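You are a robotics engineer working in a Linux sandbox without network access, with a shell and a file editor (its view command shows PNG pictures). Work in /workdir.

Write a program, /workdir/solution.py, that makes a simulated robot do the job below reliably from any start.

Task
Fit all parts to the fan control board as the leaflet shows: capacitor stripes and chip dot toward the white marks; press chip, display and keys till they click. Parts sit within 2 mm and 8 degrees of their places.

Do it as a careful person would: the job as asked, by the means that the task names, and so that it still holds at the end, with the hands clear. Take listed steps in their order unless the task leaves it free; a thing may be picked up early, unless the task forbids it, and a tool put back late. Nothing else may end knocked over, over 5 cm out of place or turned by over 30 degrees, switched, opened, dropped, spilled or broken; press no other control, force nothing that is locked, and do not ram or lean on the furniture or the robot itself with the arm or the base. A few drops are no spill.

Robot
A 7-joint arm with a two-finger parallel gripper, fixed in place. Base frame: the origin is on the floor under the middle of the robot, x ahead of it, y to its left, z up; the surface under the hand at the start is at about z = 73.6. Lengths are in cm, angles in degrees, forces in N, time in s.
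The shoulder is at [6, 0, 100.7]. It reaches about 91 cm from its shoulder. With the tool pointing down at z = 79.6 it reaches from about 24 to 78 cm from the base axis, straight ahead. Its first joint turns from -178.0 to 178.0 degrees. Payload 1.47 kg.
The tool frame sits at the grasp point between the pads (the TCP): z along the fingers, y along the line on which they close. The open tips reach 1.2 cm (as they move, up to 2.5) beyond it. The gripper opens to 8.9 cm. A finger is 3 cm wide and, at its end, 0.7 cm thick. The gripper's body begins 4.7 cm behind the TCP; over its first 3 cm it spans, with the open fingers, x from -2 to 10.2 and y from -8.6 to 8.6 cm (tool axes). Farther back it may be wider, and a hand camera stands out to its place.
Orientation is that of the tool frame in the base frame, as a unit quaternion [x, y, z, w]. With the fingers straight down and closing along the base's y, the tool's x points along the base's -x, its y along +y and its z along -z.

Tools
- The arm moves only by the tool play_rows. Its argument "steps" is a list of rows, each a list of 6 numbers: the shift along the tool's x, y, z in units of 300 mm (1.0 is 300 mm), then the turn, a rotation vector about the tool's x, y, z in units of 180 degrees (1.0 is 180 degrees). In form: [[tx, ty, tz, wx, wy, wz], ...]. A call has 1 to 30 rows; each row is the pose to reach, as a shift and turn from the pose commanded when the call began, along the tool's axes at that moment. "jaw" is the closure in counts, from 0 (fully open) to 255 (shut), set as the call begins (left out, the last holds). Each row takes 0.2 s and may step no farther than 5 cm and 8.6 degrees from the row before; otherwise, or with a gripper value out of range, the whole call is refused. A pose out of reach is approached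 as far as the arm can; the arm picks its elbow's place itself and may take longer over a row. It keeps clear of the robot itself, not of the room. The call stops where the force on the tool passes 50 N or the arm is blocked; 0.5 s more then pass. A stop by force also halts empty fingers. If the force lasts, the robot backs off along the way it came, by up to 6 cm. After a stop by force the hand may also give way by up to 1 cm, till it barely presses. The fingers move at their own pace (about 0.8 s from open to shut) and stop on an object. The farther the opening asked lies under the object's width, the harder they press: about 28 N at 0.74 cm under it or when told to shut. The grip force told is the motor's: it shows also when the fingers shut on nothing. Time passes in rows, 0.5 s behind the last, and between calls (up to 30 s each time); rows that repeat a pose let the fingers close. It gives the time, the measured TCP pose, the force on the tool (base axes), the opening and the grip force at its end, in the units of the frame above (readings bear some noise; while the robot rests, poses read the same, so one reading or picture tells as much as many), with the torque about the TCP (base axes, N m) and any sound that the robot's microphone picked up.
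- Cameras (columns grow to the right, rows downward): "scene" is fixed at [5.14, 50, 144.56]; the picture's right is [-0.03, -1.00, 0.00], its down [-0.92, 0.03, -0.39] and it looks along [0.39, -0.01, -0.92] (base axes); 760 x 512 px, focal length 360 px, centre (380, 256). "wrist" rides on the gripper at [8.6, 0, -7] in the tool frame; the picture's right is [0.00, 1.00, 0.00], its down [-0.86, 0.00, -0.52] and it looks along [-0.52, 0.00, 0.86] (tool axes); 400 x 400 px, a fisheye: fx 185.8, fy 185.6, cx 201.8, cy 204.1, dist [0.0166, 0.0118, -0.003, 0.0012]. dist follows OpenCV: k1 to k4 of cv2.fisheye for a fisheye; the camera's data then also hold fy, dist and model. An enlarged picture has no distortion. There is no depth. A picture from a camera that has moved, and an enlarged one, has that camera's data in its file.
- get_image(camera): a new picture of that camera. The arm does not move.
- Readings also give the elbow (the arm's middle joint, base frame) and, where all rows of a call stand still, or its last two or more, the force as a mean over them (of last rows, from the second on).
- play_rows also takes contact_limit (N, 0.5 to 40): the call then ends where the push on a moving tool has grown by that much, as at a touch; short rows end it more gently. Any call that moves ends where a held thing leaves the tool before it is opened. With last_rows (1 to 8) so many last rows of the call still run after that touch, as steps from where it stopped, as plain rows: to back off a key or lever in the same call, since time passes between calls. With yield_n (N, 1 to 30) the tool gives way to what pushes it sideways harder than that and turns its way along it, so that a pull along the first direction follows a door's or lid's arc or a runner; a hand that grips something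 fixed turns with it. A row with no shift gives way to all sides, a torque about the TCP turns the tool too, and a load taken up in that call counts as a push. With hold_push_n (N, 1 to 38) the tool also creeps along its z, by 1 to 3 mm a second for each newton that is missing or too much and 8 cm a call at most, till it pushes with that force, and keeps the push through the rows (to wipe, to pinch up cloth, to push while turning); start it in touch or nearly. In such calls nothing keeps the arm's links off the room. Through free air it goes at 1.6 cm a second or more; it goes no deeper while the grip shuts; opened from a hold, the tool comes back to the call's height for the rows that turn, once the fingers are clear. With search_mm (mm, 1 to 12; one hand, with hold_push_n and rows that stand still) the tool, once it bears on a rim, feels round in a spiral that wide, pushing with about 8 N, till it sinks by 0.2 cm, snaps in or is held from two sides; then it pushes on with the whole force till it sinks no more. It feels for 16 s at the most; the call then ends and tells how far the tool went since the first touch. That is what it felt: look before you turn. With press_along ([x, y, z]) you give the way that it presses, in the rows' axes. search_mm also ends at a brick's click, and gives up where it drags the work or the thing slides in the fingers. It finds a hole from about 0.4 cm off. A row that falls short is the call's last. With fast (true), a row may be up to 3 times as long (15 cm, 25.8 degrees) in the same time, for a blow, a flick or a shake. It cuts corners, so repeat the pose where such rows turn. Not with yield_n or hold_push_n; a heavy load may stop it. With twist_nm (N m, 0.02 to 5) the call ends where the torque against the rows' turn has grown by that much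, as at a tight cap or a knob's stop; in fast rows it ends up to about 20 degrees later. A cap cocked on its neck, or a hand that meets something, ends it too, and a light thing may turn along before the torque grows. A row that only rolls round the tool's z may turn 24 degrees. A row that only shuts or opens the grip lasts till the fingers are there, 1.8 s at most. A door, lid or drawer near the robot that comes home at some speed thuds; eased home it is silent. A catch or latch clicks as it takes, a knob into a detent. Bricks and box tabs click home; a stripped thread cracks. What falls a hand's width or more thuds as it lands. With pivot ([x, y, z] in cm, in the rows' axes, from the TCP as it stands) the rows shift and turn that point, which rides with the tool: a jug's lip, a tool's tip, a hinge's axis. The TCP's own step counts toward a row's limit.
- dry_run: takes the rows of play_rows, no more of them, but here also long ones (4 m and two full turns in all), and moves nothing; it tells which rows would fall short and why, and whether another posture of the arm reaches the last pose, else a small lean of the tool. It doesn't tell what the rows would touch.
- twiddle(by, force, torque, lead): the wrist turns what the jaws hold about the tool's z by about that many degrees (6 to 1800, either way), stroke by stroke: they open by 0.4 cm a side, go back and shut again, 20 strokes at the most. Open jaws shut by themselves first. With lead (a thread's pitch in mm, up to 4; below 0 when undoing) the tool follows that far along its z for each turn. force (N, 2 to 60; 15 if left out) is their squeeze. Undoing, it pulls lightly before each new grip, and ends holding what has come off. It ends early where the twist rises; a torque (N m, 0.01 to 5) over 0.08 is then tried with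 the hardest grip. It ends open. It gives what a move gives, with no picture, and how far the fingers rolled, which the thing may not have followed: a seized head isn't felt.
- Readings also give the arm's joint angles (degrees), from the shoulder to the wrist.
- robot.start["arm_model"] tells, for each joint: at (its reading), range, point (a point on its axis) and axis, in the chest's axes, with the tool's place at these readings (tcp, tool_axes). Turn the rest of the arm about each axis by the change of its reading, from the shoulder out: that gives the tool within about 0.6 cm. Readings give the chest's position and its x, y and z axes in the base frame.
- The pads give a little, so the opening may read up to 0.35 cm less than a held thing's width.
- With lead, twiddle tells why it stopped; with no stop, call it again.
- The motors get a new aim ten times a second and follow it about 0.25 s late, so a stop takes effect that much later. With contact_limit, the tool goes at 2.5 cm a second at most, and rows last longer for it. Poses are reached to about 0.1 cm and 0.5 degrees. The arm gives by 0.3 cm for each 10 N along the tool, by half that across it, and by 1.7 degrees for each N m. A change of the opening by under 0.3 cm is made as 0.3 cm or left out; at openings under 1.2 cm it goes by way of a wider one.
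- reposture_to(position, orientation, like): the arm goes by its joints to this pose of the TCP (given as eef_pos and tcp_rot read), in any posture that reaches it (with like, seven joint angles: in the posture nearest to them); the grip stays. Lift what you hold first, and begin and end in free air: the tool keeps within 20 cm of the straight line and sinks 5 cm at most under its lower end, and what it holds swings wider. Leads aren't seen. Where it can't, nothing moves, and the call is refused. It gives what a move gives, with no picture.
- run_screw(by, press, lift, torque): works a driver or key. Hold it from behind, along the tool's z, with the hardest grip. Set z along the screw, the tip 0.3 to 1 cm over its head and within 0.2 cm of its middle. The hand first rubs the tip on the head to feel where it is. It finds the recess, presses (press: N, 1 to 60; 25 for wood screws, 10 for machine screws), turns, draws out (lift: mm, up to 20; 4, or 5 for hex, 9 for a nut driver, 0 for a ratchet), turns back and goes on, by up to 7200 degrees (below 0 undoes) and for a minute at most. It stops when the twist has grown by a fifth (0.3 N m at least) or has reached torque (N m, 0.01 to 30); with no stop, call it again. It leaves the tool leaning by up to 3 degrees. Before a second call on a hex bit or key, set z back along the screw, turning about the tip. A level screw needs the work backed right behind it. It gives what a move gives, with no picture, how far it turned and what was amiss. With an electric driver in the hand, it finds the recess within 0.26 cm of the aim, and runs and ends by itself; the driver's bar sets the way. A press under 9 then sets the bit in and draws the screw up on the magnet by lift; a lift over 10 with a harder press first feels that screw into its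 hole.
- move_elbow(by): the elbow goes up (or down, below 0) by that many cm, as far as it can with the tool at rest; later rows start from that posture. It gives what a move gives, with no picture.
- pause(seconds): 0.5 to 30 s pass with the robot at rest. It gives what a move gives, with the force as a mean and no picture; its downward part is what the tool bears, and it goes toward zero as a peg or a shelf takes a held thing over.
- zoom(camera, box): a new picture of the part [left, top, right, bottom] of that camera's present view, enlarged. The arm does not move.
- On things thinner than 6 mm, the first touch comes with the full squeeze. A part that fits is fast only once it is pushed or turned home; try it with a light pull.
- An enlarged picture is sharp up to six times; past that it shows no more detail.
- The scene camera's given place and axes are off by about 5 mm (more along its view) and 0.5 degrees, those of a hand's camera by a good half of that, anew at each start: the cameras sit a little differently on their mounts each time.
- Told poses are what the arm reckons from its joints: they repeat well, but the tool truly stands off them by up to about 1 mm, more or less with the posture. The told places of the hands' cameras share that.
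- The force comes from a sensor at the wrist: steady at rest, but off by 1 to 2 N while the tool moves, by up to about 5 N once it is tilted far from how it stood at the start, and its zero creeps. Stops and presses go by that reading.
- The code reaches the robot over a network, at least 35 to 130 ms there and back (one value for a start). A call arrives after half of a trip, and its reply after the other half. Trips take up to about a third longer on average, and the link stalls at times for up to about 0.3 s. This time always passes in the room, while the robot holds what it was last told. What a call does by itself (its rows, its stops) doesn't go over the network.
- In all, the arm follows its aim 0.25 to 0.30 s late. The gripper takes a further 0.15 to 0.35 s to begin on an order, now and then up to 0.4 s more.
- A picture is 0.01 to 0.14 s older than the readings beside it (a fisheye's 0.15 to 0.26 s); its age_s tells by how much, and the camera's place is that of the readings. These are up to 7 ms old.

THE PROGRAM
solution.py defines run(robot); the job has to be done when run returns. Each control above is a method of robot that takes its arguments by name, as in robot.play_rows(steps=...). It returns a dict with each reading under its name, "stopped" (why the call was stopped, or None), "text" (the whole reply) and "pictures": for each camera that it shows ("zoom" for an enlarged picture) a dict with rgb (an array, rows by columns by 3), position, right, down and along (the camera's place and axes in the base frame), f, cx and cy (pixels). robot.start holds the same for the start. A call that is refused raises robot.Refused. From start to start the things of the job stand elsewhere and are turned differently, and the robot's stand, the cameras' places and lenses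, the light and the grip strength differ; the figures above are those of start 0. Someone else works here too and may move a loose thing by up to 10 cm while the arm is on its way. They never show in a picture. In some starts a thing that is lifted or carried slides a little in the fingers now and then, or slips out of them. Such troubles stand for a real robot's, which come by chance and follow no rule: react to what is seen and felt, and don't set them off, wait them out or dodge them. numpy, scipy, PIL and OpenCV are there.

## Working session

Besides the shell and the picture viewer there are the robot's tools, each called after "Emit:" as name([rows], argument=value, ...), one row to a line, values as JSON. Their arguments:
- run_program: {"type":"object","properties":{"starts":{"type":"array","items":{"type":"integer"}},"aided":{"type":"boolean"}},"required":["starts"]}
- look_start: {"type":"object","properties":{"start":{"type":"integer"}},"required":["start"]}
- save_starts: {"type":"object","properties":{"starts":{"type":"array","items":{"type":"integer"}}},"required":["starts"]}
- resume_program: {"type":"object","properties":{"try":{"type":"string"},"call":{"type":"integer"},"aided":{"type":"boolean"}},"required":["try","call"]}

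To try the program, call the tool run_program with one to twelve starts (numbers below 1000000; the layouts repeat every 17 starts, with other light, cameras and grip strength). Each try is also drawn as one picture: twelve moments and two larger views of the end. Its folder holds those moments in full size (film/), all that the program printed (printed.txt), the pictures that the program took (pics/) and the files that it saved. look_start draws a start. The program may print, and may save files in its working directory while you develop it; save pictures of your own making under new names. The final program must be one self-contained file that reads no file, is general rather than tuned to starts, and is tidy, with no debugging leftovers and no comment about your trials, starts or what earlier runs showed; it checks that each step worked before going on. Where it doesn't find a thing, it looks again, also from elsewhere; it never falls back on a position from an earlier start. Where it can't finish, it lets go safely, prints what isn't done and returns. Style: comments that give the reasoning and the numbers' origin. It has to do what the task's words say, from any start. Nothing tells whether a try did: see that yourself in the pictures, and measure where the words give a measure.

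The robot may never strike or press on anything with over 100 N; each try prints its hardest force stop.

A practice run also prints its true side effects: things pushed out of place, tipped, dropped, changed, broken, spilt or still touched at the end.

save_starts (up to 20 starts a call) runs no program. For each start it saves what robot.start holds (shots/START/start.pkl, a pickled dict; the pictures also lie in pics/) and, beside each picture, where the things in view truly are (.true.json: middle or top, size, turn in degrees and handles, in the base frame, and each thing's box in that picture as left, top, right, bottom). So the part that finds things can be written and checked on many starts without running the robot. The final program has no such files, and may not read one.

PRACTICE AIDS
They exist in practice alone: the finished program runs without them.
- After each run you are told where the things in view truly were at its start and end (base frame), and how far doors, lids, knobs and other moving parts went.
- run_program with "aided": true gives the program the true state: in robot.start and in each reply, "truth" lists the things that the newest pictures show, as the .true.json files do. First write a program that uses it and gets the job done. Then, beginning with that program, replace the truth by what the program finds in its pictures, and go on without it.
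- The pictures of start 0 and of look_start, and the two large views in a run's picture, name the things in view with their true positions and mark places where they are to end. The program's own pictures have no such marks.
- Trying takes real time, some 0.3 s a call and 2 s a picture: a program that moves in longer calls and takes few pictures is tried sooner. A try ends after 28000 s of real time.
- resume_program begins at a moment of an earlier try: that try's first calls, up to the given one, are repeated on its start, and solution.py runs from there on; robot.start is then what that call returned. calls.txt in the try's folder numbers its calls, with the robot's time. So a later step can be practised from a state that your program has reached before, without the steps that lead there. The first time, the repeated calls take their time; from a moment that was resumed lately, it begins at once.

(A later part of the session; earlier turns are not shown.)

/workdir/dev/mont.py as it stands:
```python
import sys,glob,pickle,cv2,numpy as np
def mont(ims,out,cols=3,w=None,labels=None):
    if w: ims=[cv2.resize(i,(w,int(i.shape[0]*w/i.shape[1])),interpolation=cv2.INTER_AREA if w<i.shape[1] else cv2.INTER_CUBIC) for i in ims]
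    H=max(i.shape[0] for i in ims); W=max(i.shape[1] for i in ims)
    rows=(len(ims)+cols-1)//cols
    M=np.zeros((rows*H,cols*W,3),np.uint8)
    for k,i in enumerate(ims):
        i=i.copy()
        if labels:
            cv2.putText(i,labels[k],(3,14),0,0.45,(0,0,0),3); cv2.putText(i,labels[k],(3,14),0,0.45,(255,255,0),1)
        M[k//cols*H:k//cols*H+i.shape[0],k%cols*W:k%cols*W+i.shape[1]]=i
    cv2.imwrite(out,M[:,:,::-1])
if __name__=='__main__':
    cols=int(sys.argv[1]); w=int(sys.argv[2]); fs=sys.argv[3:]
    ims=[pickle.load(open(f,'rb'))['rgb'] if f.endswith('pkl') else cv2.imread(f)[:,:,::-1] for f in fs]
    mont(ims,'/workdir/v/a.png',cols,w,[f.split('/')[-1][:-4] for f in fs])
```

Emit:
run_program(starts=[3], aided=true)

```text
start 3: the program ran to its end; ended at 42 s after 42 calls; force stops 0; side effects: none; picture: runs/003_start3/film.png
truly, at the start (base frame, cm): fan control board middle [44.7, 44.4, 75.1], turned -56.0 degrees; round buzzer middle [12.1, 75.9, 73.8], turned 120.0 degrees; terminal strip middle [20.0, 63.8, 75.0], turned -49.0 degrees; blue relay middle [24.0, 67.4, 75.0], turned -49.0 degrees; blue relay middle [27.5, 63.4, 75.0], turned -49.0 degrees; blue relay middle [31.0, 59.4, 75.0], turned -49.0 degrees; small purple capacitor middle [62.1, 24.0, 75.2], turned 131.0 degrees; small purple capacitor middle [65.6, 20.0, 75.2], turned -49.0 degrees; tall brown capacitor middle [46.4, 23.7, 73.9], turned -137.0 degrees; tall brown capacitor middle [58.6, 28.0, 75.5], turned 131.0 degrees; yellow filter capacitor middle [35.2, 74.0, 73.6], turned 93.0 degrees; copper choke middle [42.8, 76.5, 73.8], turned -121.0 degrees; finned board cooler middle [41.9, 24.3, 73.9], turned 98.0 degrees; grey motor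 capacitor middle [65.2, 11.8, 73.8], turned 74.0 degrees; small transformer middle [20.7, 47.2, 74.7], turned -54.0 degrees; long chip middle [27.0, 55.8, 74.5], turned -49.0 degrees
truly, at the end (base frame, cm): fan control board middle [44.7, 44.4, 75.1], turned -56.0 degrees; round buzzer middle [12.1, 75.9, 73.8], turned 120.0 degrees; terminal strip middle [20.0, 63.8, 75.0], turned -49.0 degrees; blue relay middle [24.0, 67.4, 75.0], turned -49.0 degrees; blue relay middle [27.5, 63.4, 75.0], turned -49.0 degrees; blue relay middle [31.0, 59.4, 75.0], turned -49.0 degrees; small purple capacitor middle [62.1, 24.0, 75.2], turned 131.0 degrees; small purple capacitor middle [65.6, 20.0, 75.2], turned -49.0 degrees; tall brown capacitor middle [46.4, 23.7, 73.9], turned -137.0 degrees; tall brown capacitor middle [58.6, 28.0, 75.5], turned 131.0 degrees; yellow filter capacitor middle [35.2, 74.0, 73.6], turned 93.0 degrees; copper choke middle [42.8, 76.5, 73.8], turned -121.0 degrees; finned board cooler middle [41.9, 24.3, 73.9], turned 98.0 degrees; grey motor capacitor middle [65.2, 11.8, 73.8], turned 74.0 degrees; small transformer middle [20.7, 47.2, 74.7], turned -54.0 degrees; long chip middle [27.0, 55.8, 74.5], turned -49.0 degrees
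[ 16.4 ,  49.99, 110.  ]), 'right': array([ 0.002 ,  1.    , -0.0019]), 'down': array([ 8.563e-01, -7.000e-04,  5.164e-01]), 'along': array([ 0.5164, -0.0027, -0.8563]), 'f': 373.8, 'cx': 199.2, 'cy': 91.0, 'age_s': 0.191, 'box': [np.float64(122.45296579568048), np.float64(164.6728026387003), np.float64(282.4529657956805), np.float64(324.6728026387003)]} (400, 400, 3) ['stopped', 'text', '2.01 times; it has an f, cx and cy of its own', 'truth', 'pictures']
200 1.88 0.1 7.2 1.1169734001159668
zoom 0.5046608448028564
wz 0.3824894428253174 2.01 times; it has an f, cx and cy of its own {'position': array([ 16.4 ,  49.99, 110.  ]), 'right': array([ 0.002 ,  1.    , -0.0019]), 'down': array([ 8.563e-01, -7.000e-04,  5.164e-01]), 'along': array([ 0.5164, -0.0027, -0.8563]), 'f': 373.8, 'cx': 199.2, 'cy': 91.0, 'age_s': 0.174, 'box': [np.float64(122.45296579568048), np.float64(164.6728026387003), np.float64(282.4529657956805), np.float64(324.6728026387003)]} (400, 400, 3) ['stopped', 'text', '2.01 times; it has an f, cx and cy of its own', 'truth', 'pictures']
255 0.0 22.7 8.6 1.2124755382537842
wz 0.43616342544555664 2.01 times; it has an f, cx and cy of its own {'position': array([ 16.4 ,  49.99, 110.  ]), 'right': array([ 0.002 ,  1.    , -0.0019]), 'down': array([ 8.563e-01, -7.000e-04,  5.164e-01]), 'along': array([ 0.5164, -0.0027, -0.8563]), 'f': 373.8, 'cx': 199.2, 'cy': 91.0, 'age_s': 0.164, 'box': [np.float64(122.45296579568048), np.float64(164.6728026387003), np.float64(282.4529657956805), np.float64(324.6728026387003)]} (400, 400, 3) ['stopped', 'text', '2.01 times; it has an f, cx and cy of its own', 'truth', 'pictures']
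0 8.87 0.1 15.2 2.2823486328125
zoom 0.5085396766662598
100 5.36 0.1 16.6 1.2129673957824707
200 1.88 0.0 18.0 1.1261518001556396
zoom 0.7084310054779053
255 0.0 23.3 19.2 1.1226582527160645
0 8.87 0.1 21.2
15 8.36 0.0 22.2
30 7.88 0.1 23.4
45 7.35 0.0 24.5
60 6.76 0.0 25.5
75 6.29 0.1 26.7
90 5.76 0.1 27.7
105 5.28 0.1 28.9
120 4.67 0.2 29.8
135 4.16 0.1 31.0
150 3.69 0.1 32.2
165 3.15 0.1 33.2
180 2.56 0.0 34.4
195 2.07 0.0 35.5
210 1.56 0.0 36.7
225 1.08 0.0 37.7
240 0.55 0.0 38.9
255 0.0 22.6 40.0
0.5851864814758301 taken {'position': array([37.51, 39.64, 95.06]), 'right': array([-0.5576,  0.8301, -0.0024]), 'down': array([0.7122, 0.4799, 0.5124]), 'along': array([ 0.4264,  0.284 , -0.8587]), 'f': 185.8, 'cx': 201.8, 'cy': 204.1, 'fy': 185.6, 'dist': array([ 0.0166,  0.0118, -0.003 ,  0.0012]), 'model': 'fisheye', 'age_s': 0.161}
```

```bash
cd /workdir; ls runs/003_start3; head -c 1500 runs/003_start3/printed.txt; python3 dev/mont.py 4 0 runs/003_start3/*_[zw].pkl; cp v/a.png v/b.png;  python3 dev/mont.py 2 0 runs/003_start3/*_s.pkl; python3 -c "
import pickle,glob
for f in sorted(glob.glob('runs/003_start3/*_z.pkl'))[-3:]:
    p=pickle.load(open(f,'rb')); print({k:v for k,v in p.items() if k not in('rgb','truth','R','q')})
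"
```

```text
000_s.pkl
001_z.pkl
002_z.pkl
003_s.pkl
004_z.pkl
005_z.pkl
006_s.pkl
007_s.pkl
008_w.pkl
009_z.pkl
010_z.pkl
011_z.pkl
calls.txt
film
film.png
pics
printed.txt
solution.py
/workdir/runs/003_start3 2
clock: 1.9
eef_pos: [32.73, 44.36, 99.96]
tcp_rot: [0.001, 1.0, -0.001, -0.001]
wrist_force: [0.0, 0.0, -0.2]
moment: [0.0, 0.01, 0.0]
width: 8.87
grip_force: 0.1
joint angles: [65.9, 8.3, -7.5, 101.6, 1.2, 70.3, -121.9]
elbow: [10.51, 8.3, 128.9]
joints allow a turn about the tool's z of: [300.0, -50.0]
chest position: [-0.01, -0.01, 100.69]
chest axes: [[1.0, 0.0, 0.0], [0.0, 1.0, 0.0], [0.0, 0.0, 1.0]] [] 1.720519781112671 [ 32.7  44.4 100. ]
{'stopped': None, 'clock': 1.9, 'eef_pos': [32.73, 44.36, 99.96], 'tcp_rot': [0.001, 1.0, -0.001, -0.001], 'wrist_force': [0.0, 0.0, -0.2], 'moment': [0.0, 0.01, 0.0], 'width': 8.87, 'grip_force': 0.1, 'joint angles': [65.9, 8.3, -7.5, 101.6, 1.2, 70.3, -121.9], 'elbow': [10.51, 8.3, 128.9], "joints allow a turn about the tool's z of": [300.0, -50.0], 'chest position': [-0.01, -0.01, 100.69], 'chest axes': [[1.0, 0.0, 0.0], [0.0, 1.0, 0.0], [0.0, 0.0, 1.0]]}
0 8.87 0.1 3.9 0.6550600528717041
zoom 0.7634809017181396
wz 0.43543195724487305 2.01 times; it has an f, cx and cy of its own {'position': array([ 16.4 ,  49.99, 110.  ]), 'right': array([ 0.002 ,  1.    , -0.0019]), 'down': array([ 8.563e-01, -7.000e-04,  5.164e-01]), 'along': array([ 0.5164, -0.0027, -0.8563]), 'f': 373.8, 'cx': 199.2, 'cy': 91.0, 'age_s': 0.167, 'box': [np.float64(122.45296579568048), np.float64(164.6728026387003), np.float64(282.4529657956805), np.float64(324.6728026387003)]} (400, 400, 3) ['stopped', 'text', '2.01 times; it has an {'position': array([37.52, 39.62, 95.04]), 'right': array([-0.5575,  0.8301, -0.0028]), 'down': array([0.7121, 0.48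  , 0.5125]), 'along': array([ 0.4267,  0.2838, -0.8587]), 'f': 283.6, 'cx': 204.2, 'cy': 256.4, 'age_s': 0.168, 'box': [100, 80, 300, 280], 'tcp': array([44.6 , 44.45, 88.01]), 'width': 8.87}
{'position': array([37.54, 39.6 , 95.04]), 'right': array([-0.5575,  0.8302, -0.0033]), 'down': array([0.7117, 0.48  , 0.513 ]), 'along': array([ 0.4274,  0.2836, -0.8584]), 'f': 93.2, 'cx': 199.8, 'cy': 199.8, 'age_s': 0.158, 'box': [0, 0, 400, 400], 'tcp': array([44.6 , 44.45, 88.01]), 'width': 8.87}
{'position': array([37.55, 39.59, 95.04]), 'right': array([-0.5577,  0.83  , -0.0034]), 'down': array([0.7114, 0.4801, 0.5133]), 'along': array([ 0.4276,  0.2837, -0.8582]), 'f': 1085.2, 'cx': 192.6, 'cy': 328.9, 'age_s': 0.175, 'box': [170, 150, 236, 216], 'tcp': array([44.6 , 44.45, 88.01]), 'width': 8.87}
```

View /workdir/v/b.png

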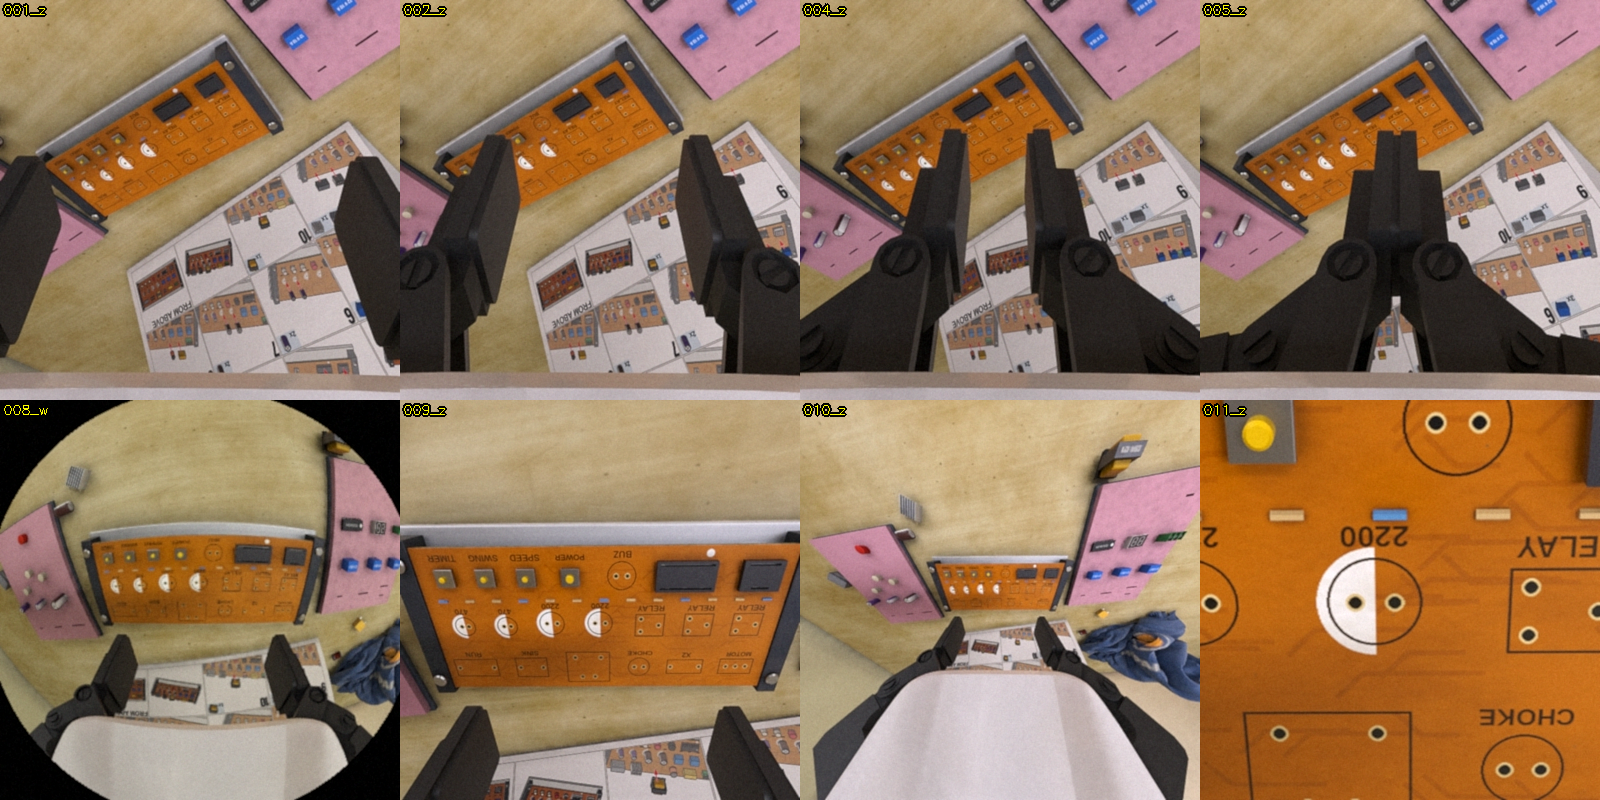

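View /workdir/v/a.png

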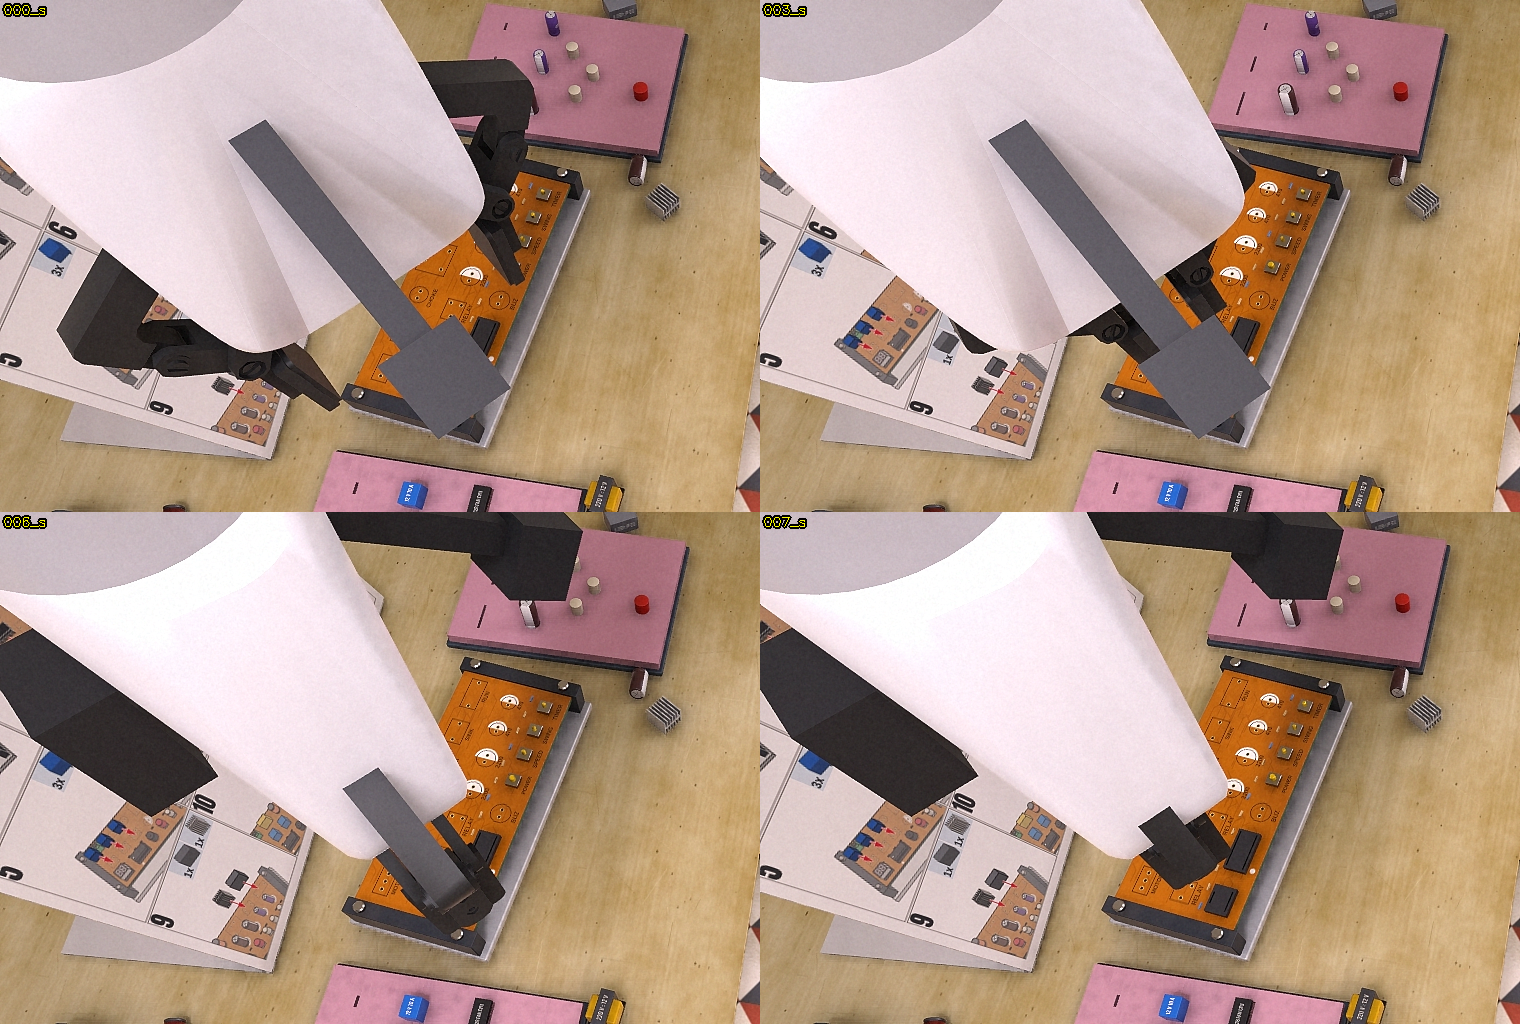

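Emit:
save_starts(starts=[17,18,19,20,21,22,23,24,25,26,27,28,29,30,31,32,33])

```text
shots/17: start.pkl, pics/000_scene.true.json, pics/000_wrist.true.json
shots/18: start.pkl, pics/000_scene.true.json, pics/000_wrist.true.json
shots/19: start.pkl, pics/000_scene.true.json, pics/000_wrist.true.json
shots/20: start.pkl, pics/000_scene.true.json, pics/000_wrist.true.json
shots/21: start.pkl, pics/000_scene.true.json, pics/000_wrist.true.json
shots/22: start.pkl, pics/000_scene.true.json, pics/000_wrist.true.json
shots/23: start.pkl, pics/000_scene.true.json, pics/000_wrist.true.json
shots/24: start.pkl, pics/000_scene.true.json, pics/000_wrist.true.json
shots/25: start.pkl, pics/000_scene.true.json, pics/000_wrist.true.json
shots/26: start.pkl, pics/000_scene.true.json, pics/000_wrist.true.json
shots/27: start.pkl, pics/000_scene.true.json, pics/000_wrist.true.json
shots/28: start.pkl, pics/000_scene.true.json, pics/000_wrist.true.json
shots/29: start.pkl, pics/000_scene.true.json, pics/000_wrist.true.json
shots/30: start.pkl, pics/000_scene.true.json, pics/000_wrist.true.json
shots/31: start.pkl, pics/000_scene.true.json, pics/000_wrist.true.json
shots/32: start.pkl, pics/000_scene.true.json, pics/000_wrist.true.json
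shots/33: start.pkl, pics/000_scene.true.json, pics/000_wrist.true.json
```

```bash
cd /workdir; python3 -c "
import pickle,json
import numpy as np
for s in list(range(17)):
  for k in (s,s+17):
    st=pickle.load(open(f'shots/{k}/start.pkl','rb')); w=st['pictures']['wrist']
    T=json.load(open(f'shots/{k}/pics/000_scene.true.json'))['things']
    from scipy.spatial.transform import Rotation as Rot
    R=Rot.from_quat(st['tcp_rot']).as_matrix()
    if k<17 or s<4: print(k,st['joint angles'],T[0]['centre'],T[1]['centre'],w['f'],(R.T@(w['position']-st['eef_pos'])).round(2),(R.T@w['along']).round(3),st['pictures']['scene']['position'].round())
"; python3 dev/mont.py 4 0 shots/{0,17,2,19,7,24,11,28}/pics/000_wrist.png
```

```text
0 [82.4, -24.1, 0.4, 123.2, 0.2, 80.7, -97.2] [32.2, 42.2, 75.6] [31.4, 75.0, 74.3] 185.8 [ 8.61 -0.01 -7.03] [-0.517 -0.001  0.856] [  5.  50. 145.]
17 [42.4, -15.0, -3.5, 116.4, -0.9, 78.7, -140.7] [32.2, 42.2, 76.4] [31.4, 75.0, 75.1] 185.8 [ 8.63 -0.01 -7.02] [-0.516  0.001  0.857] [  5.  50. 129.]
1 [87.9, -4.1, 1.0, 104.7, 0.1, 79.4, -91.1] [35.9, 45.8, 77.0] [25.9, 76.7, 75.7] 185.8 [ 8.61  0.   -7.03] [-0.517  0.     0.856] [ 40.  65. 146.]
18 [68.0, -4.8, 3.0, 116.3, 0.2, 68.4, -109.3] [35.9, 45.8, 76.9] [25.9, 76.7, 75.6] 185.8 [ 8.62 -0.01 -7.03] [-0.516 -0.002  0.856] [ 40.  65. 146.]
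2 [-42.6, -14.2, 13.8, 114.0, 3.4, 79.9, 150.3] [50.9, 11.1, 75.4] [55.7, 50.9, 74.2] 185.8 [ 8.63 -0.03 -7.01] [-0.517 -0.     0.856] [  5.  50. 144.]
19 [42.6, -12.4, -3.0, 111.0, -0.7, 81.4, -140.3] [50.9, 11.1, 75.4] [55.7, 50.9, 74.1] 185.8 [ 8.62 -0.01 -7.03] [-0.518  0.001  0.856] [  5.  50. 144.]
3 [75.3, -21.6, 1.1, 132.4, 0.4, 69.2, -103.9] [44.7, 44.4, 75.1] [12.1, 75.9, 73.8] 185.8 [ 8.61 -0.01 -7.04] [-0.516 -0.002  0.856] [  5.  50. 128.]
20 [83.5, -24.5, 0.5, 130.7, 0.1, 73.9, -96.2] [44.7, 44.4, 75.5] [12.1, 75.9, 74.3] 185.8 [ 8.59 -0.01 -7.03] [-0.516  0.001  0.856] [  5.  65. 144.]
4 [90.1, -45.2, -62.4, 120.9, -39.2, 85.4, -139.6] [43.6, 29.4, 76.1] [34.7, 65.7, 74.8] 185.8 [ 8.57 -0.01 -7.06] [-0.517 -0.002  0.856] [  5.  65. 145.]
5 [91.8, -0.8, 0.7, 110.5, 0.0, 70.3, -87.5] [35.6, 41.3, 75.8] [18.2, 67.1, 75.7] 185.8 [ 8.6  -0.01 -7.05] [-0.518 -0.002  0.856] [ 40.  50. 145.]
6 [89.2, 63.5, -116.2, 122.3, 53.7, 95.5, 138.7] [44.7, -0.6, 75.4] [33.3, 16.8, 74.2] 185.8 [ 8.6  -0.03 -7.03] [-0.517 -0.001  0.856] [ 40. -50. 128.]
7 [66.0, 4.0, 0.3, 90.6, 0.0, 85.2, -113.7] [44.5, 37.4, 76.7] [7.7, 52.7, 75.4] 185.8 [ 8.61 -0.05 -7.02] [-0.516 -0.001  0.856] [ 40.  65. 146.]
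8 [52.4, 3.5, 0.4, 93.4, 0.0, 83.1, -127.3] [41.0, 47.7, 75.9] [4.2, 65.2, 74.6] 185.8 [ 8.63 -0.04 -7.02] [-0.517  0.001  0.856] [  5.  50. 129.]
9 [69.3, -16.2, -37.2, 114.3, -9.8, 78.9, -144.8] [40.6, 5.9, 75.1] [34.8, 48.3, 73.8] 185.8 [ 8.6  -0.02 -7.04] [-0.517 -0.002  0.856] [  5.  65. 128.]
10 [92.0, -42.5, -64.4, 124.4, -38.4, 80.0, -137.2] [37.2, 45.8, 75.9] [1.5, 71.4, 74.7] 185.8 [ 8.62 -0.02 -7.02] [-0.517  0.002  0.856] [  5.  65. 145.]
11 [74.8, 2.8, 1.2, 92.3, -0.1, 84.8, -104.0] [39.4, 49.1, 76.1] [23.6, 76.8, 75.8] 185.8 [ 8.61 -0.02 -7.  ] [-0.518  0.     0.856] [ 40.  65. 129.]
12 [92.8, -34.5, -59.3, 119.6, -29.6, 81.0, -136.3] [52.6, 8.4, 76.2] [56.6, 43.3, 75.9] 185.8 [ 8.6  -0.01 -7.03] [-0.516  0.     0.857] [  5.  50. 129.]
13 [-34.5, 1.2, -3.0, 105.8, 0.1, 72.9, 142.5] [47.1, 2.3, 76.9] [38.4, 42.8, 75.6] 185.8 [ 8.61 -0.04 -7.04] [-0.517  0.001  0.856] [ 40.  65. 146.]
14 [-56.4, 1.7, 14.5, 99.0, -0.4, 79.3, 138.2] [44.4, 9.7, 76.5] [52.2, 49.5, 75.3] 185.8 [ 8.59 -0.05 -7.01] [-0.517  0.001  0.856] [ 22.  50. 130.]
15 [40.7, -11.8, 2.5, 109.0, 0.5, 82.6, -136.9] [42.8, 44.1, 76.9] [32.7, 77.3, 75.6] 185.8 [ 8.59 -0.01 -7.03] [-0.517  0.002  0.856] [  5.  65. 146.]
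16 [73.5, -49.2, -45.1, 125.4, -32.4, 93.3, -141.7] [46.3, 5.5, 76.1] [35.5, 21.9, 74.9] 185.8 [ 8.63 -0.03 -7.01] [-0.516  0.001  0.857] [ 22.  65. 145.]
```

View /workdir/v/a.png

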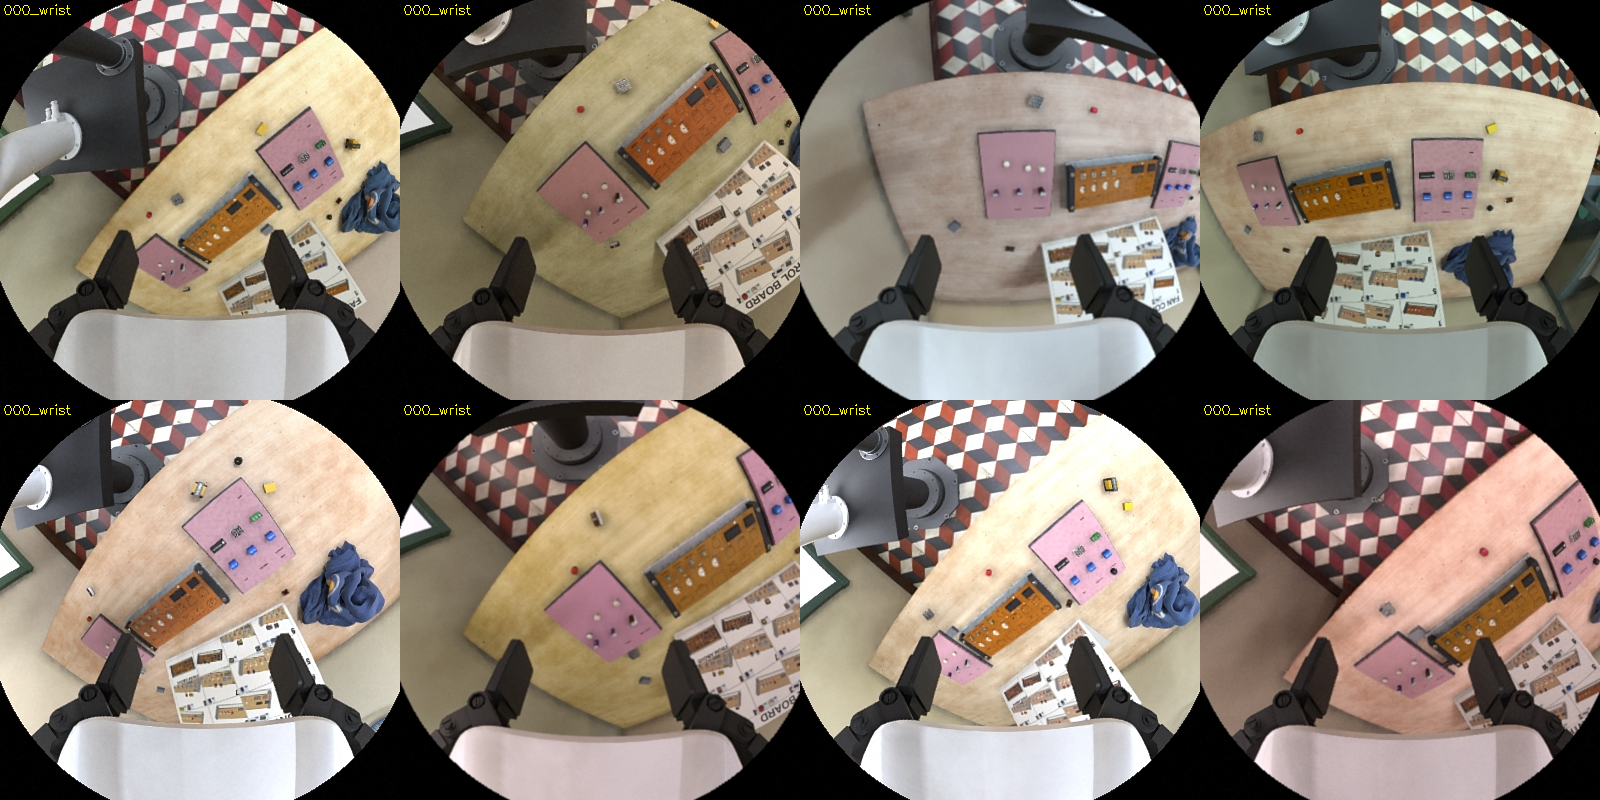

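```bash
cd /workdir; cat > dev/base1.py <<'E'
import numpy as np, time, pickle, cv2
from scipy.spatial.transform import Rotation as Rot
def rot(v): return cv2.Rodrigues(np.radians(np.array(v,float)))[0]
def rotvec(R): return Rot.from_matrix(R).as_rotvec(degrees=True)
def pose(p=(0,0,0),R=np.eye(3)):
    T=np.eye(4); T[:3,:3]=R; T[:3,3]=p; return T
inv=np.linalg.inv
def app(T,P): return np.asarray(P,float)@T[:3,:3].T+T[:3,3]
SH=np.array([6,0,100.7]); DOWN=np.diag([1.,-1,-1])
def to_polar(T):
    d=T[:3,3]-SH; a=np.degrees(np.arctan2(d[1],d[0]))
    R=rot([0,0,-a])@T[:3,:3]@DOWN
    z=R[:,2]; ax=np.array([-z[1],z[0],0]); n=np.linalg.norm(ax)
    sw=ax/max(n,1e-9)*np.degrees(np.arctan2(n,z[2]))
    Q=rot(-sw)@R
    return np.array([a,np.hypot(d[0],d[1]),T[2,3],sw[0],sw[1],np.degrees(np.arctan2(Q[1,0],Q[0,0]))])
def from_polar(c):
    A=rot([0,0,c[0]])
    return pose(A@[c[1],0,0]+[SH[0],SH[1],c[2]],A@rot([c[3],c[4],0])@rot([0,0,c[5]])@DOWN)
class Arm:
    def __init__(s,robot):
        s.r=robot; s.take(robot.start); s.n=0
        s.scene=robot.start.get('pictures',{}).get('scene')
        a=np.arctan2(.5168,.8561)
        s.mount=pose([8.6,0,-7.03],np.array([[0,1,0],[-np.cos(a),0,-np.sin(a)],[-np.sin(a),0,np.cos(a)]]).T)
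    def take(s,r):
        s.last=r; s.T=pose(r['eef_pos'],Rot.from_quat(r['tcp_rot']).as_matrix()); return r
    def play(s,Ts,**kw):
        base=s.T
        for k in range(0,len(Ts),30):
            rows=[]
            for T in Ts[k:k+30]:
                D=inv(base)@T; rows.append([float(x) for x in np.r_[D[:3,3]/30,rotvec(D[:3,:3])/180]])
            r=s.take(s.r.play_rows(steps=rows,**kw)); base=T
            if r['stopped']: print('STOP',r['stopped']); break
        return r
    def line(s,T,step=4.,turn=8.,hold=0,**kw):
        d=T[:3,3]-s.T[:3,3]; w=rotvec(s.T[:3,:3].T@T[:3,:3])
        n=int(max(1,np.ceil(np.linalg.norm(d)/step),np.ceil(np.linalg.norm(w)/turn)))
        return s.play([pose(s.T[:3,3]+d*k/n,s.T[:3,:3]@rot(w*k/n)) for k in range(1,n+1)]+[T]*hold,**kw)
    def shift(s,d,**kw): return s.line(pose(d)@s.T,**kw)
    def go(s,*Ts,hold=0,**kw):
        out=[]; c0=to_polar(s.T)
        for T in Ts:
            c1=to_polar(T)
            P=[from_polar(c0+(c1-c0)*k/8) for k in range(9)]
            n=max(max(np.linalg.norm(a[:3,3]-b[:3,3])/7,np.linalg.norm(rotvec(a[:3,:3].T@b[:3,:3]))/17) for a,b in zip(P,P[1:]))
            n=int(np.ceil(n*8+1e-6))
            out+=[from_polar(c0+(c1-c0)*k/n) for k in range(1,n+1)]; c0=c1
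        r=s.play(out+[out[-1]]*hold,fast=True,**kw)
        e=np.linalg.norm(s.T[:3,3]-T[:3,3])
        if e>0.5: print('short',e,r['text'])
        return r
    def save(s,r,key,name):
        pic=dict(r['pictures'][key]); pic['T']=s.T; pic['width']=s.last['width']; pic['q']=s.last['joint angles']; pic['truth']=r.get('truth')
        pickle.dump(pic,open(f'{s.n:03d}_{name}.pkl','wb')); s.n+=1; return pic
    def zoom(s,box,name='z',camera='wrist'):
        return s.save(s.r.zoom(camera=camera,box=[int(round(b)) for b in box]),'zoom',name)
    def wide(s,name='w'): return s.save(s.r.get_image(camera='wrist'),'wrist',name)
    def pix(s,P):
        v=app(inv(s.T@s.mount),P)
        r=np.hypot(v[0],v[1]); th=np.arctan2(r,v[2]); k=[0.0166,0.0118,-0.003,0.0012]; th=th*(1+k[0]*th**2+k[1]*th**4+k[2]*th**6+k[3]*th**8)
        return np.array([201.8+185.8*th*v[0]/r,204.1+185.6*th*v[1]/r])
    def zoom_at(s,P,times,name='z'):
        u=s.pix(P); h=200/times
        return s.zoom([u[0]-h,u[1]-h,u[0]+h,u[1]+h],name)
    def scene_at(s,P,times=6,name='s'):
        if s.scene is None: s.scene=s.r.get_image(camera='scene')['pictures']['scene']
        w=s.scene; v=np.array([w['right'],w['down'],w['along']])@(np.array(P)-w['position'])
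        u=np.array([w['cx'],w['cy']])+w['f']*v[:2]/v[2]
        return s.zoom([u[0]-380/times,u[1]-256/times,u[0]+380/times,u[1]+256/times],name,'scene')
def over(P,twist,back=0,sw=(0,0),x=0):
    c=to_polar(pose(P,DOWN)); c[3:]=[sw[0],sw[1],twist]
    return from_polar(c)@pose([-x,0,-back])
E
cat > dev/t2.py <<'E'
def run(robot):
    t0=time.time()
    a=Arm(robot)
    TT=robot.start['truth']; T={t['name']:t for t in TT}
    b=T['fan control board']; c=np.array(b['centre']); B=pose(c+[0,0,1.2],rot([0,0,b['yaw']])); tz=c[2]-2
    H=over([35,25,108],np.clip(to_polar(a.T)[5],-120,120))
    a.go(H); print(a.last['joint angles'])
    r=a.take(robot.move_elbow(by=30)); print(r['text'])
    for tw in (90,45,0,-45,-90):
        a.go(over([35,25,108],tw),hold=2,jaw=0 if tw>=0 else 170); a.scene_at(a.T[:3,3]+[0,0,6],1.5,'hand')
    for tw,sw in ((-130,(0,0)),(-90,(0,0)),(0,(0,0)),(0,(0,-30)),(90,(0,0)),(140,(0,0))):
        a.go(over(B[:3,3],tw,10,sw),hold=3,jaw=0)
        print(tw,a.last['joint angles'])
        a.zoom_at(B[:3,3],1.7,'board')
        for x in (-8,0,8): a.zoom_at(app(B,[x,0,0]),3.3,'board')
    for t in TT[1:]:
        P=np.array(t['centre'])
        for tw in ((-120,0,120) if to_polar(a.T)[5]<0 else (120,0,-120)):
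            a.go(over(P,tw,7),hold=3)
            a.zoom_at(P,6,t['name'].replace(' ','_'))
    for az in (-40,-10,20,50):
        a.go(from_polar([az,35,108,0,0,0]),hold=2); a.wide(); a.zoom([70,60,330,320],'ov')
    print('time',time.time()-t0,a.last['clock'])
    G=over([45,0,85],0)
    a.go(G); print((a.T-G)[:3,3])
    for k in range(4): a.take(robot.pause(seconds=.5)); print((a.T-G)[:3,3].round(2),rotvec(a.T[:3,:3]@G[:3,:3].T).round(2))
    for d in (.02,.02,.05,.05,-.05,-.05,.1,-.1,.3,-.3):
        p=a.T[:3,3]; a.shift([d,d,d]); print(d,(a.T[:3,3]-p).round(2))
    print(robot.dry_run(steps=[[0.3,0,0,0,0,0],[1.5,0,0,0,0,0]]))
E
cat dev/base1.py dev/t2.py > solution.py
```

```text
(no output)
```

Emit:
run_program(starts=[9,14], aided=true)

```text
start 9: the program ran to its end; ended at 176 s after 160 calls; force stops 0; side effects: none; picture: runs/005_start9/film.png
truly, at the start (base frame, cm): fan control board middle [40.6, 5.9, 75.1], turned -9.0 degrees; round buzzer middle [34.8, 48.3, 73.8], turned -86.0 degrees; terminal strip middle [40.9, 35.4, 75.0], turned -89.0 degrees; blue relay middle [46.3, 35.5, 75.0], turned -89.0 degrees; blue relay middle [46.4, 30.2, 75.0], turned -89.0 degrees; blue relay middle [46.5, 24.9, 75.0], turned -89.0 degrees; small purple capacitor middle [47.4, -22.2, 75.2], turned 91.0 degrees; small purple capacitor middle [47.5, -27.5, 75.2], turned -89.0 degrees; tall brown capacitor middle [31.1, -37.5, 73.9], turned 45.0 degrees; tall brown capacitor middle [47.3, -16.9, 75.5], turned 91.0 degrees; yellow filter capacitor middle [44.9, 46.4, 73.6], turned -61.0 degrees; copper choke middle [36.9, 39.9, 73.8], turned -14.0 degrees; finned board cooler middle [40.8, -36.7, 73.9], turned -150.0 degrees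; grey motor capacitor middle [59.1, -19.1, 73.8], turned -47.0 degrees; small transformer middle [57.0, 44.8, 74.7], turned -145.0 degrees; long chip middle [41.1, 24.8, 74.5], turned -89.0 degrees
truly, at the end (base frame, cm): fan control board middle [40.6, 5.9, 75.1], turned -9.0 degrees; round buzzer middle [34.8, 48.3, 73.8], turned -86.0 degrees; terminal strip middle [40.9, 35.4, 75.0], turned -89.0 degrees; blue relay middle [46.3, 35.5, 75.0], turned -89.0 degrees; blue relay middle [46.4, 30.2, 75.0], turned -89.0 degrees; blue relay middle [46.5, 24.9, 75.0], turned -89.0 degrees; small purple capacitor middle [47.4, -22.2, 75.2], turned 91.0 degrees; small purple capacitor middle [47.5, -27.5, 75.2], turned -89.0 degrees; tall brown capacitor middle [31.1, -37.5, 73.9], turned 45.0 degrees; tall brown capacitor middle [47.3, -16.9, 75.5], turned 91.0 degrees; yellow filter capacitor middle [44.9, 46.4, 73.6], turned -61.0 degrees; copper choke middle [36.9, 39.9, 73.8], turned -14.0 degrees; finned board cooler middle [40.8, -36.7, 73.9], turned -150.0 degrees; grey motor capacitor middle [59.1, -19.1, 73.8], turned -47.0 degrees; small transformer middle [57.0, 44.8, 74.7], turned -145.0 degrees; long chip middle [41.1, 24.8, 74.5], turned -89.0 degrees
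: the arm is stretched; short by 12.2 cm and 0.0 degrees; no clear posture reaches the last pose from here)', 'would fall short': 'row 2 (row 2: the arm is stretched; short by 12.2 cm and 0.0 degrees; no clear posture reaches the last pose from here)', 'truth': [{'name': 'fan control board', 'centre': [40.6, 5.9, 75.1], 'size': [28.4, 13.2, 4.0], 'yaw': -9.0, 'tilt': 0, 'foot_top_z': [73.1, 77.1]}, {'name': 'round buzzer', 'centre': [34.8, 48.3, 73.8], 'size': [1.7, 1.7, 1.7], 'yaw': -86.0, 'tilt': 31, 'foot_top_z': [72.7, 75.0]}, {'name': 'terminal strip', 'centre': [40.9, 35.4, 75.0], 'size': [2.4, 1.2, 2.0], 'yaw': -89.0, 'tilt': 0, 'foot_top_z': [74.0, 76.0]}, {'name': 'blue relay', 'centre': [46.3, 35.5, 75.0], 'size': [1.9, 1.6, 2.0], 'yaw': -89.0, 'tilt': 0, 'foot_top_z': [74.0, 76.0]}, {'name': 'blue relay', 'centre': [46.4, 30.2, 75.0], 'size': [1.9, 1.6, 2.0], 'yaw': -89.0, 'tilt': 0, 'foot_top_z': [74.0, 76.0]}, {'name': 'blue relay', 'centre': [46.5, 24.9, 75.0], 'size': [1.9, 1.6, 2.0], 'yaw': -89.0, 'tilt': 0, 'foot_top_z': [74.0, 76.0]}, {'name': 'small purple capacitor', 'centre': [47.4, -22.2, 75.2], 'size': [1.3, 1.3, 2.5], 'yaw': 91.0, 'tilt': 0, 'foot_top_z': [74.0, 76.5]}, {'name': 'small purple capacitor', 'centre': [47.5, -27.5, 75.2], 'size': [1.3, 1.3, 2.5], 'yaw': -89.0, 'tilt': 0, 'foot_top_z': [74.0, 76.5]}, {'name': 'tall brown capacitor', 'centre': [31.1, -37.5, 73.9], 'size': [1.6, 1.6, 3.1], 'yaw': 45.0, 'tilt': 90, 'foot_top_z': [73.0, 74.7]}, {'name': 'tall brown capacitor', 'centre': [47.3, -16.9, 75.5], 'size': [1.6, 1.6, 3.1], 'yaw': 91.0, 'tilt': 0, 'foot_top_z': [74.0, 77.1]}, {'name': 'yellow filter capacitor', 'centre': [44.9, 46.4, 73.6], 'size': [2.6, 1.1, 2.4], 'yaw': -61.0, 'tilt': 90, 'foot_top_z': [73.1, 74.2]}, {'name': 'copper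 choke', 'centre': [36.9, 39.9, 73.8], 'size': [1.5, 1.5, 2.4], 'yaw': -14.0, 'tilt': 90, 'foot_top_z': [72.8, 74.9]}, {'name': 'finned board cooler', 'centre': [40.8, -36.7, 73.9], 'size': [2.3, 1.6, 3.0], 'yaw': -150.0, 'tilt': 90, 'foot_top_z': [73.1, 74.7]}, {'name': 'grey motor capacitor', 'centre': [59.1, -19.1, 73.8], 'size': [3.2, 1.4, 2.9], 'yaw': -47.0, 'tilt': 90, 'foot_top_z': [73.1, 74.5]}, {'name': 'small transformer', 'centre': [57.0, 44.8, 74.7], 'size': [3.2, 2.6, 3.3], 'yaw': -145.0, 'tilt': 0, 'foot_top_z': [73.1, 76.4]}, {'name': 'long chip', 'centre': [41.1, 24.8, 74.5], 'size': [3.7, 1.6, 0.9], 'yaw': -89.0, 'tilt': 0, 'foot_top_z': [74.1, 75.0]}], 'pictures': {}}

start 14: the program ran to its end; ended at 167 s after 160 calls; force stops 0; side effects: none; picture: runs/005_start14/film.png
truly, at the start (base frame, cm): fan control board middle [44.4, 9.7, 76.5], turned 2.0 degrees; round buzzer middle [52.2, 49.5, 75.3], turned -141.0 degrees; terminal strip middle [45.6, 39.1, 76.4], turned -91.0 degrees; blue relay middle [51.0, 39.1, 76.5], turned -91.0 degrees; blue relay middle [50.9, 33.8, 76.5], turned -91.0 degrees; blue relay middle [50.9, 28.5, 76.5], turned -91.0 degrees; small purple capacitor middle [50.2, -18.6, 76.7], turned 89.0 degrees; small purple capacitor middle [50.1, -23.9, 76.7], turned -91.0 degrees; tall brown capacitor middle [36.5, -30.9, 75.3], turned 20.0 degrees; tall brown capacitor middle [50.3, -13.3, 77.0], turned 89.0 degrees; yellow filter capacitor middle [35.9, 29.5, 75.2], turned -90.0 degrees; copper choke middle [47.1, 45.3, 75.3], turned 84.0 degrees; finned board cooler middle [30.4, -24.0, 75.3], turned 178.0 degrees; grey motor capacitor middle [45.5, -7.8, 75.2], turned 160.0 degrees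; small transformer middle [34.3, 47.0, 76.2], turned -63.0 degrees; long chip middle [45.5, 28.5, 76.0], turned -91.0 degrees
truly, at the end (base frame, cm): fan control board middle [44.4, 9.7, 76.5], turned 2.0 degrees; round buzzer middle [52.2, 49.5, 75.3], turned -141.0 degrees; terminal strip middle [45.6, 39.1, 76.4], turned -91.0 degrees; blue relay middle [51.0, 39.1, 76.5], turned -91.0 degrees; blue relay middle [50.9, 33.8, 76.5], turned -91.0 degrees; blue relay middle [50.9, 28.5, 76.5], turned -91.0 degrees; small purple capacitor middle [50.2, -18.6, 76.7], turned 89.0 degrees; small purple capacitor middle [50.1, -23.9, 76.7], turned -91.0 degrees; tall brown capacitor middle [36.5, -30.9, 75.3], turned 20.0 degrees; tall brown capacitor middle [50.3, -13.3, 77.0], turned 89.0 degrees; yellow filter capacitor middle [35.9, 29.5, 75.2], turned -90.0 degrees; copper choke middle [47.1, 45.3, 75.3], turned 84.0 degrees; finned board cooler middle [30.4, -24.0, 75.3], turned 178.0 degrees; grey motor capacitor middle [45.5, -7.8, 75.2], turned 160.0 degrees; small transformer middle [34.3, 47.0, 76.2], turned -63.0 degrees; long chip middle [45.5, 28.5, 76.0], turned -91.0 degrees
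ow 2: the arm is stretched; short by 12.4 cm and 0.0 degrees; no clear posture reaches the last pose from here)', 'would fall short': 'row 2 (row 2: the arm is stretched; short by 12.4 cm and 0.0 degrees; no clear posture reaches the last pose from here)', 'truth': [{'name': 'fan control board', 'centre': [44.4, 9.7, 76.5], 'size': [28.4, 13.2, 4.0], 'yaw': 2.0, 'tilt': 0, 'foot_top_z': [74.5, 78.5]}, {'name': 'round buzzer', 'centre': [52.2, 49.5, 75.3], 'size': [1.7, 1.7, 1.7], 'yaw': -141.0, 'tilt': 31, 'foot_top_z': [74.1, 76.4]}, {'name': 'terminal strip', 'centre': [45.6, 39.1, 76.4], 'size': [2.4, 1.2, 2.0], 'yaw': -91.0, 'tilt': 0, 'foot_top_z': [75.4, 77.4]}, {'name': 'blue relay', 'centre': [51.0, 39.1, 76.5], 'size': [1.9, 1.6, 2.0], 'yaw': -91.0, 'tilt': 0, 'foot_top_z': [75.4, 77.5]}, {'name': 'blue relay', 'centre': [50.9, 33.8, 76.5], 'size': [1.9, 1.6, 2.0], 'yaw': -91.0, 'tilt': 0, 'foot_top_z': [75.4, 77.5]}, {'name': 'blue relay', 'centre': [50.9, 28.5, 76.5], 'size': [1.9, 1.6, 2.0], 'yaw': -91.0, 'tilt': 0, 'foot_top_z': [75.4, 77.5]}, {'name': 'small purple capacitor', 'centre': [50.2, -18.6, 76.7], 'size': [1.3, 1.3, 2.5], 'yaw': 89.0, 'tilt': 0, 'foot_top_z': [75.4, 77.9]}, {'name': 'small purple capacitor', 'centre': [50.1, -23.9, 76.7], 'size': [1.3, 1.3, 2.5], 'yaw': -91.0, 'tilt': 0, 'foot_top_z': [75.4, 77.9]}, {'name': 'tall brown capacitor', 'centre': [36.5, -30.9, 75.3], 'size': [1.6, 1.6, 3.1], 'yaw': 20.0, 'tilt': 90, 'foot_top_z': [74.3, 76.4]}, {'name': 'tall brown capacitor', 'centre': [50.3, -13.3, 77.0], 'size': [1.6, 1.6, 3.1], 'yaw': 89.0, 'tilt': 0, 'foot_top_z': [75.4, 78.5]}, {'name': 'yellow filter capacitor', 'centre': [35.9, 29.5, 75.2], 'size': [2.6, 1.1, 2.4], 'yaw': -90.0, 'tilt': 94, 'foot_top_z': [74.5, 75.8]}, {'name':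 'copper choke', 'centre': [47.1, 45.3, 75.3], 'size': [1.5, 1.5, 2.4], 'yaw': 84.0, 'tilt': 90, 'foot_top_z': [74.3, 76.3]}, {'name': 'finned board cooler', 'centre': [30.4, -24.0, 75.3], 'size': [2.3, 1.6, 3.0], 'yaw': 178.0, 'tilt': 90, 'foot_top_z': [74.5, 76.1]}, {'name': 'grey motor capacitor', 'centre': [45.5, -7.8, 75.2], 'size': [3.2, 1.4, 2.9], 'yaw': 160.0, 'tilt': 90, 'foot_top_z': [74.5, 75.9]}, {'name': 'small transformer', 'centre': [34.3, 47.0, 76.2], 'size': [3.2, 2.6, 3.3], 'yaw': -63.0, 'tilt': 0, 'foot_top_z': [74.5, 77.8]}, {'name': 'long chip', 'centre': [45.5, 28.5, 76.0], 'size': [3.7, 1.6, 0.9], 'yaw': -91.0, 'tilt': 0, 'foot_top_z': [75.5, 76.4]}], 'pictures': {}}
```

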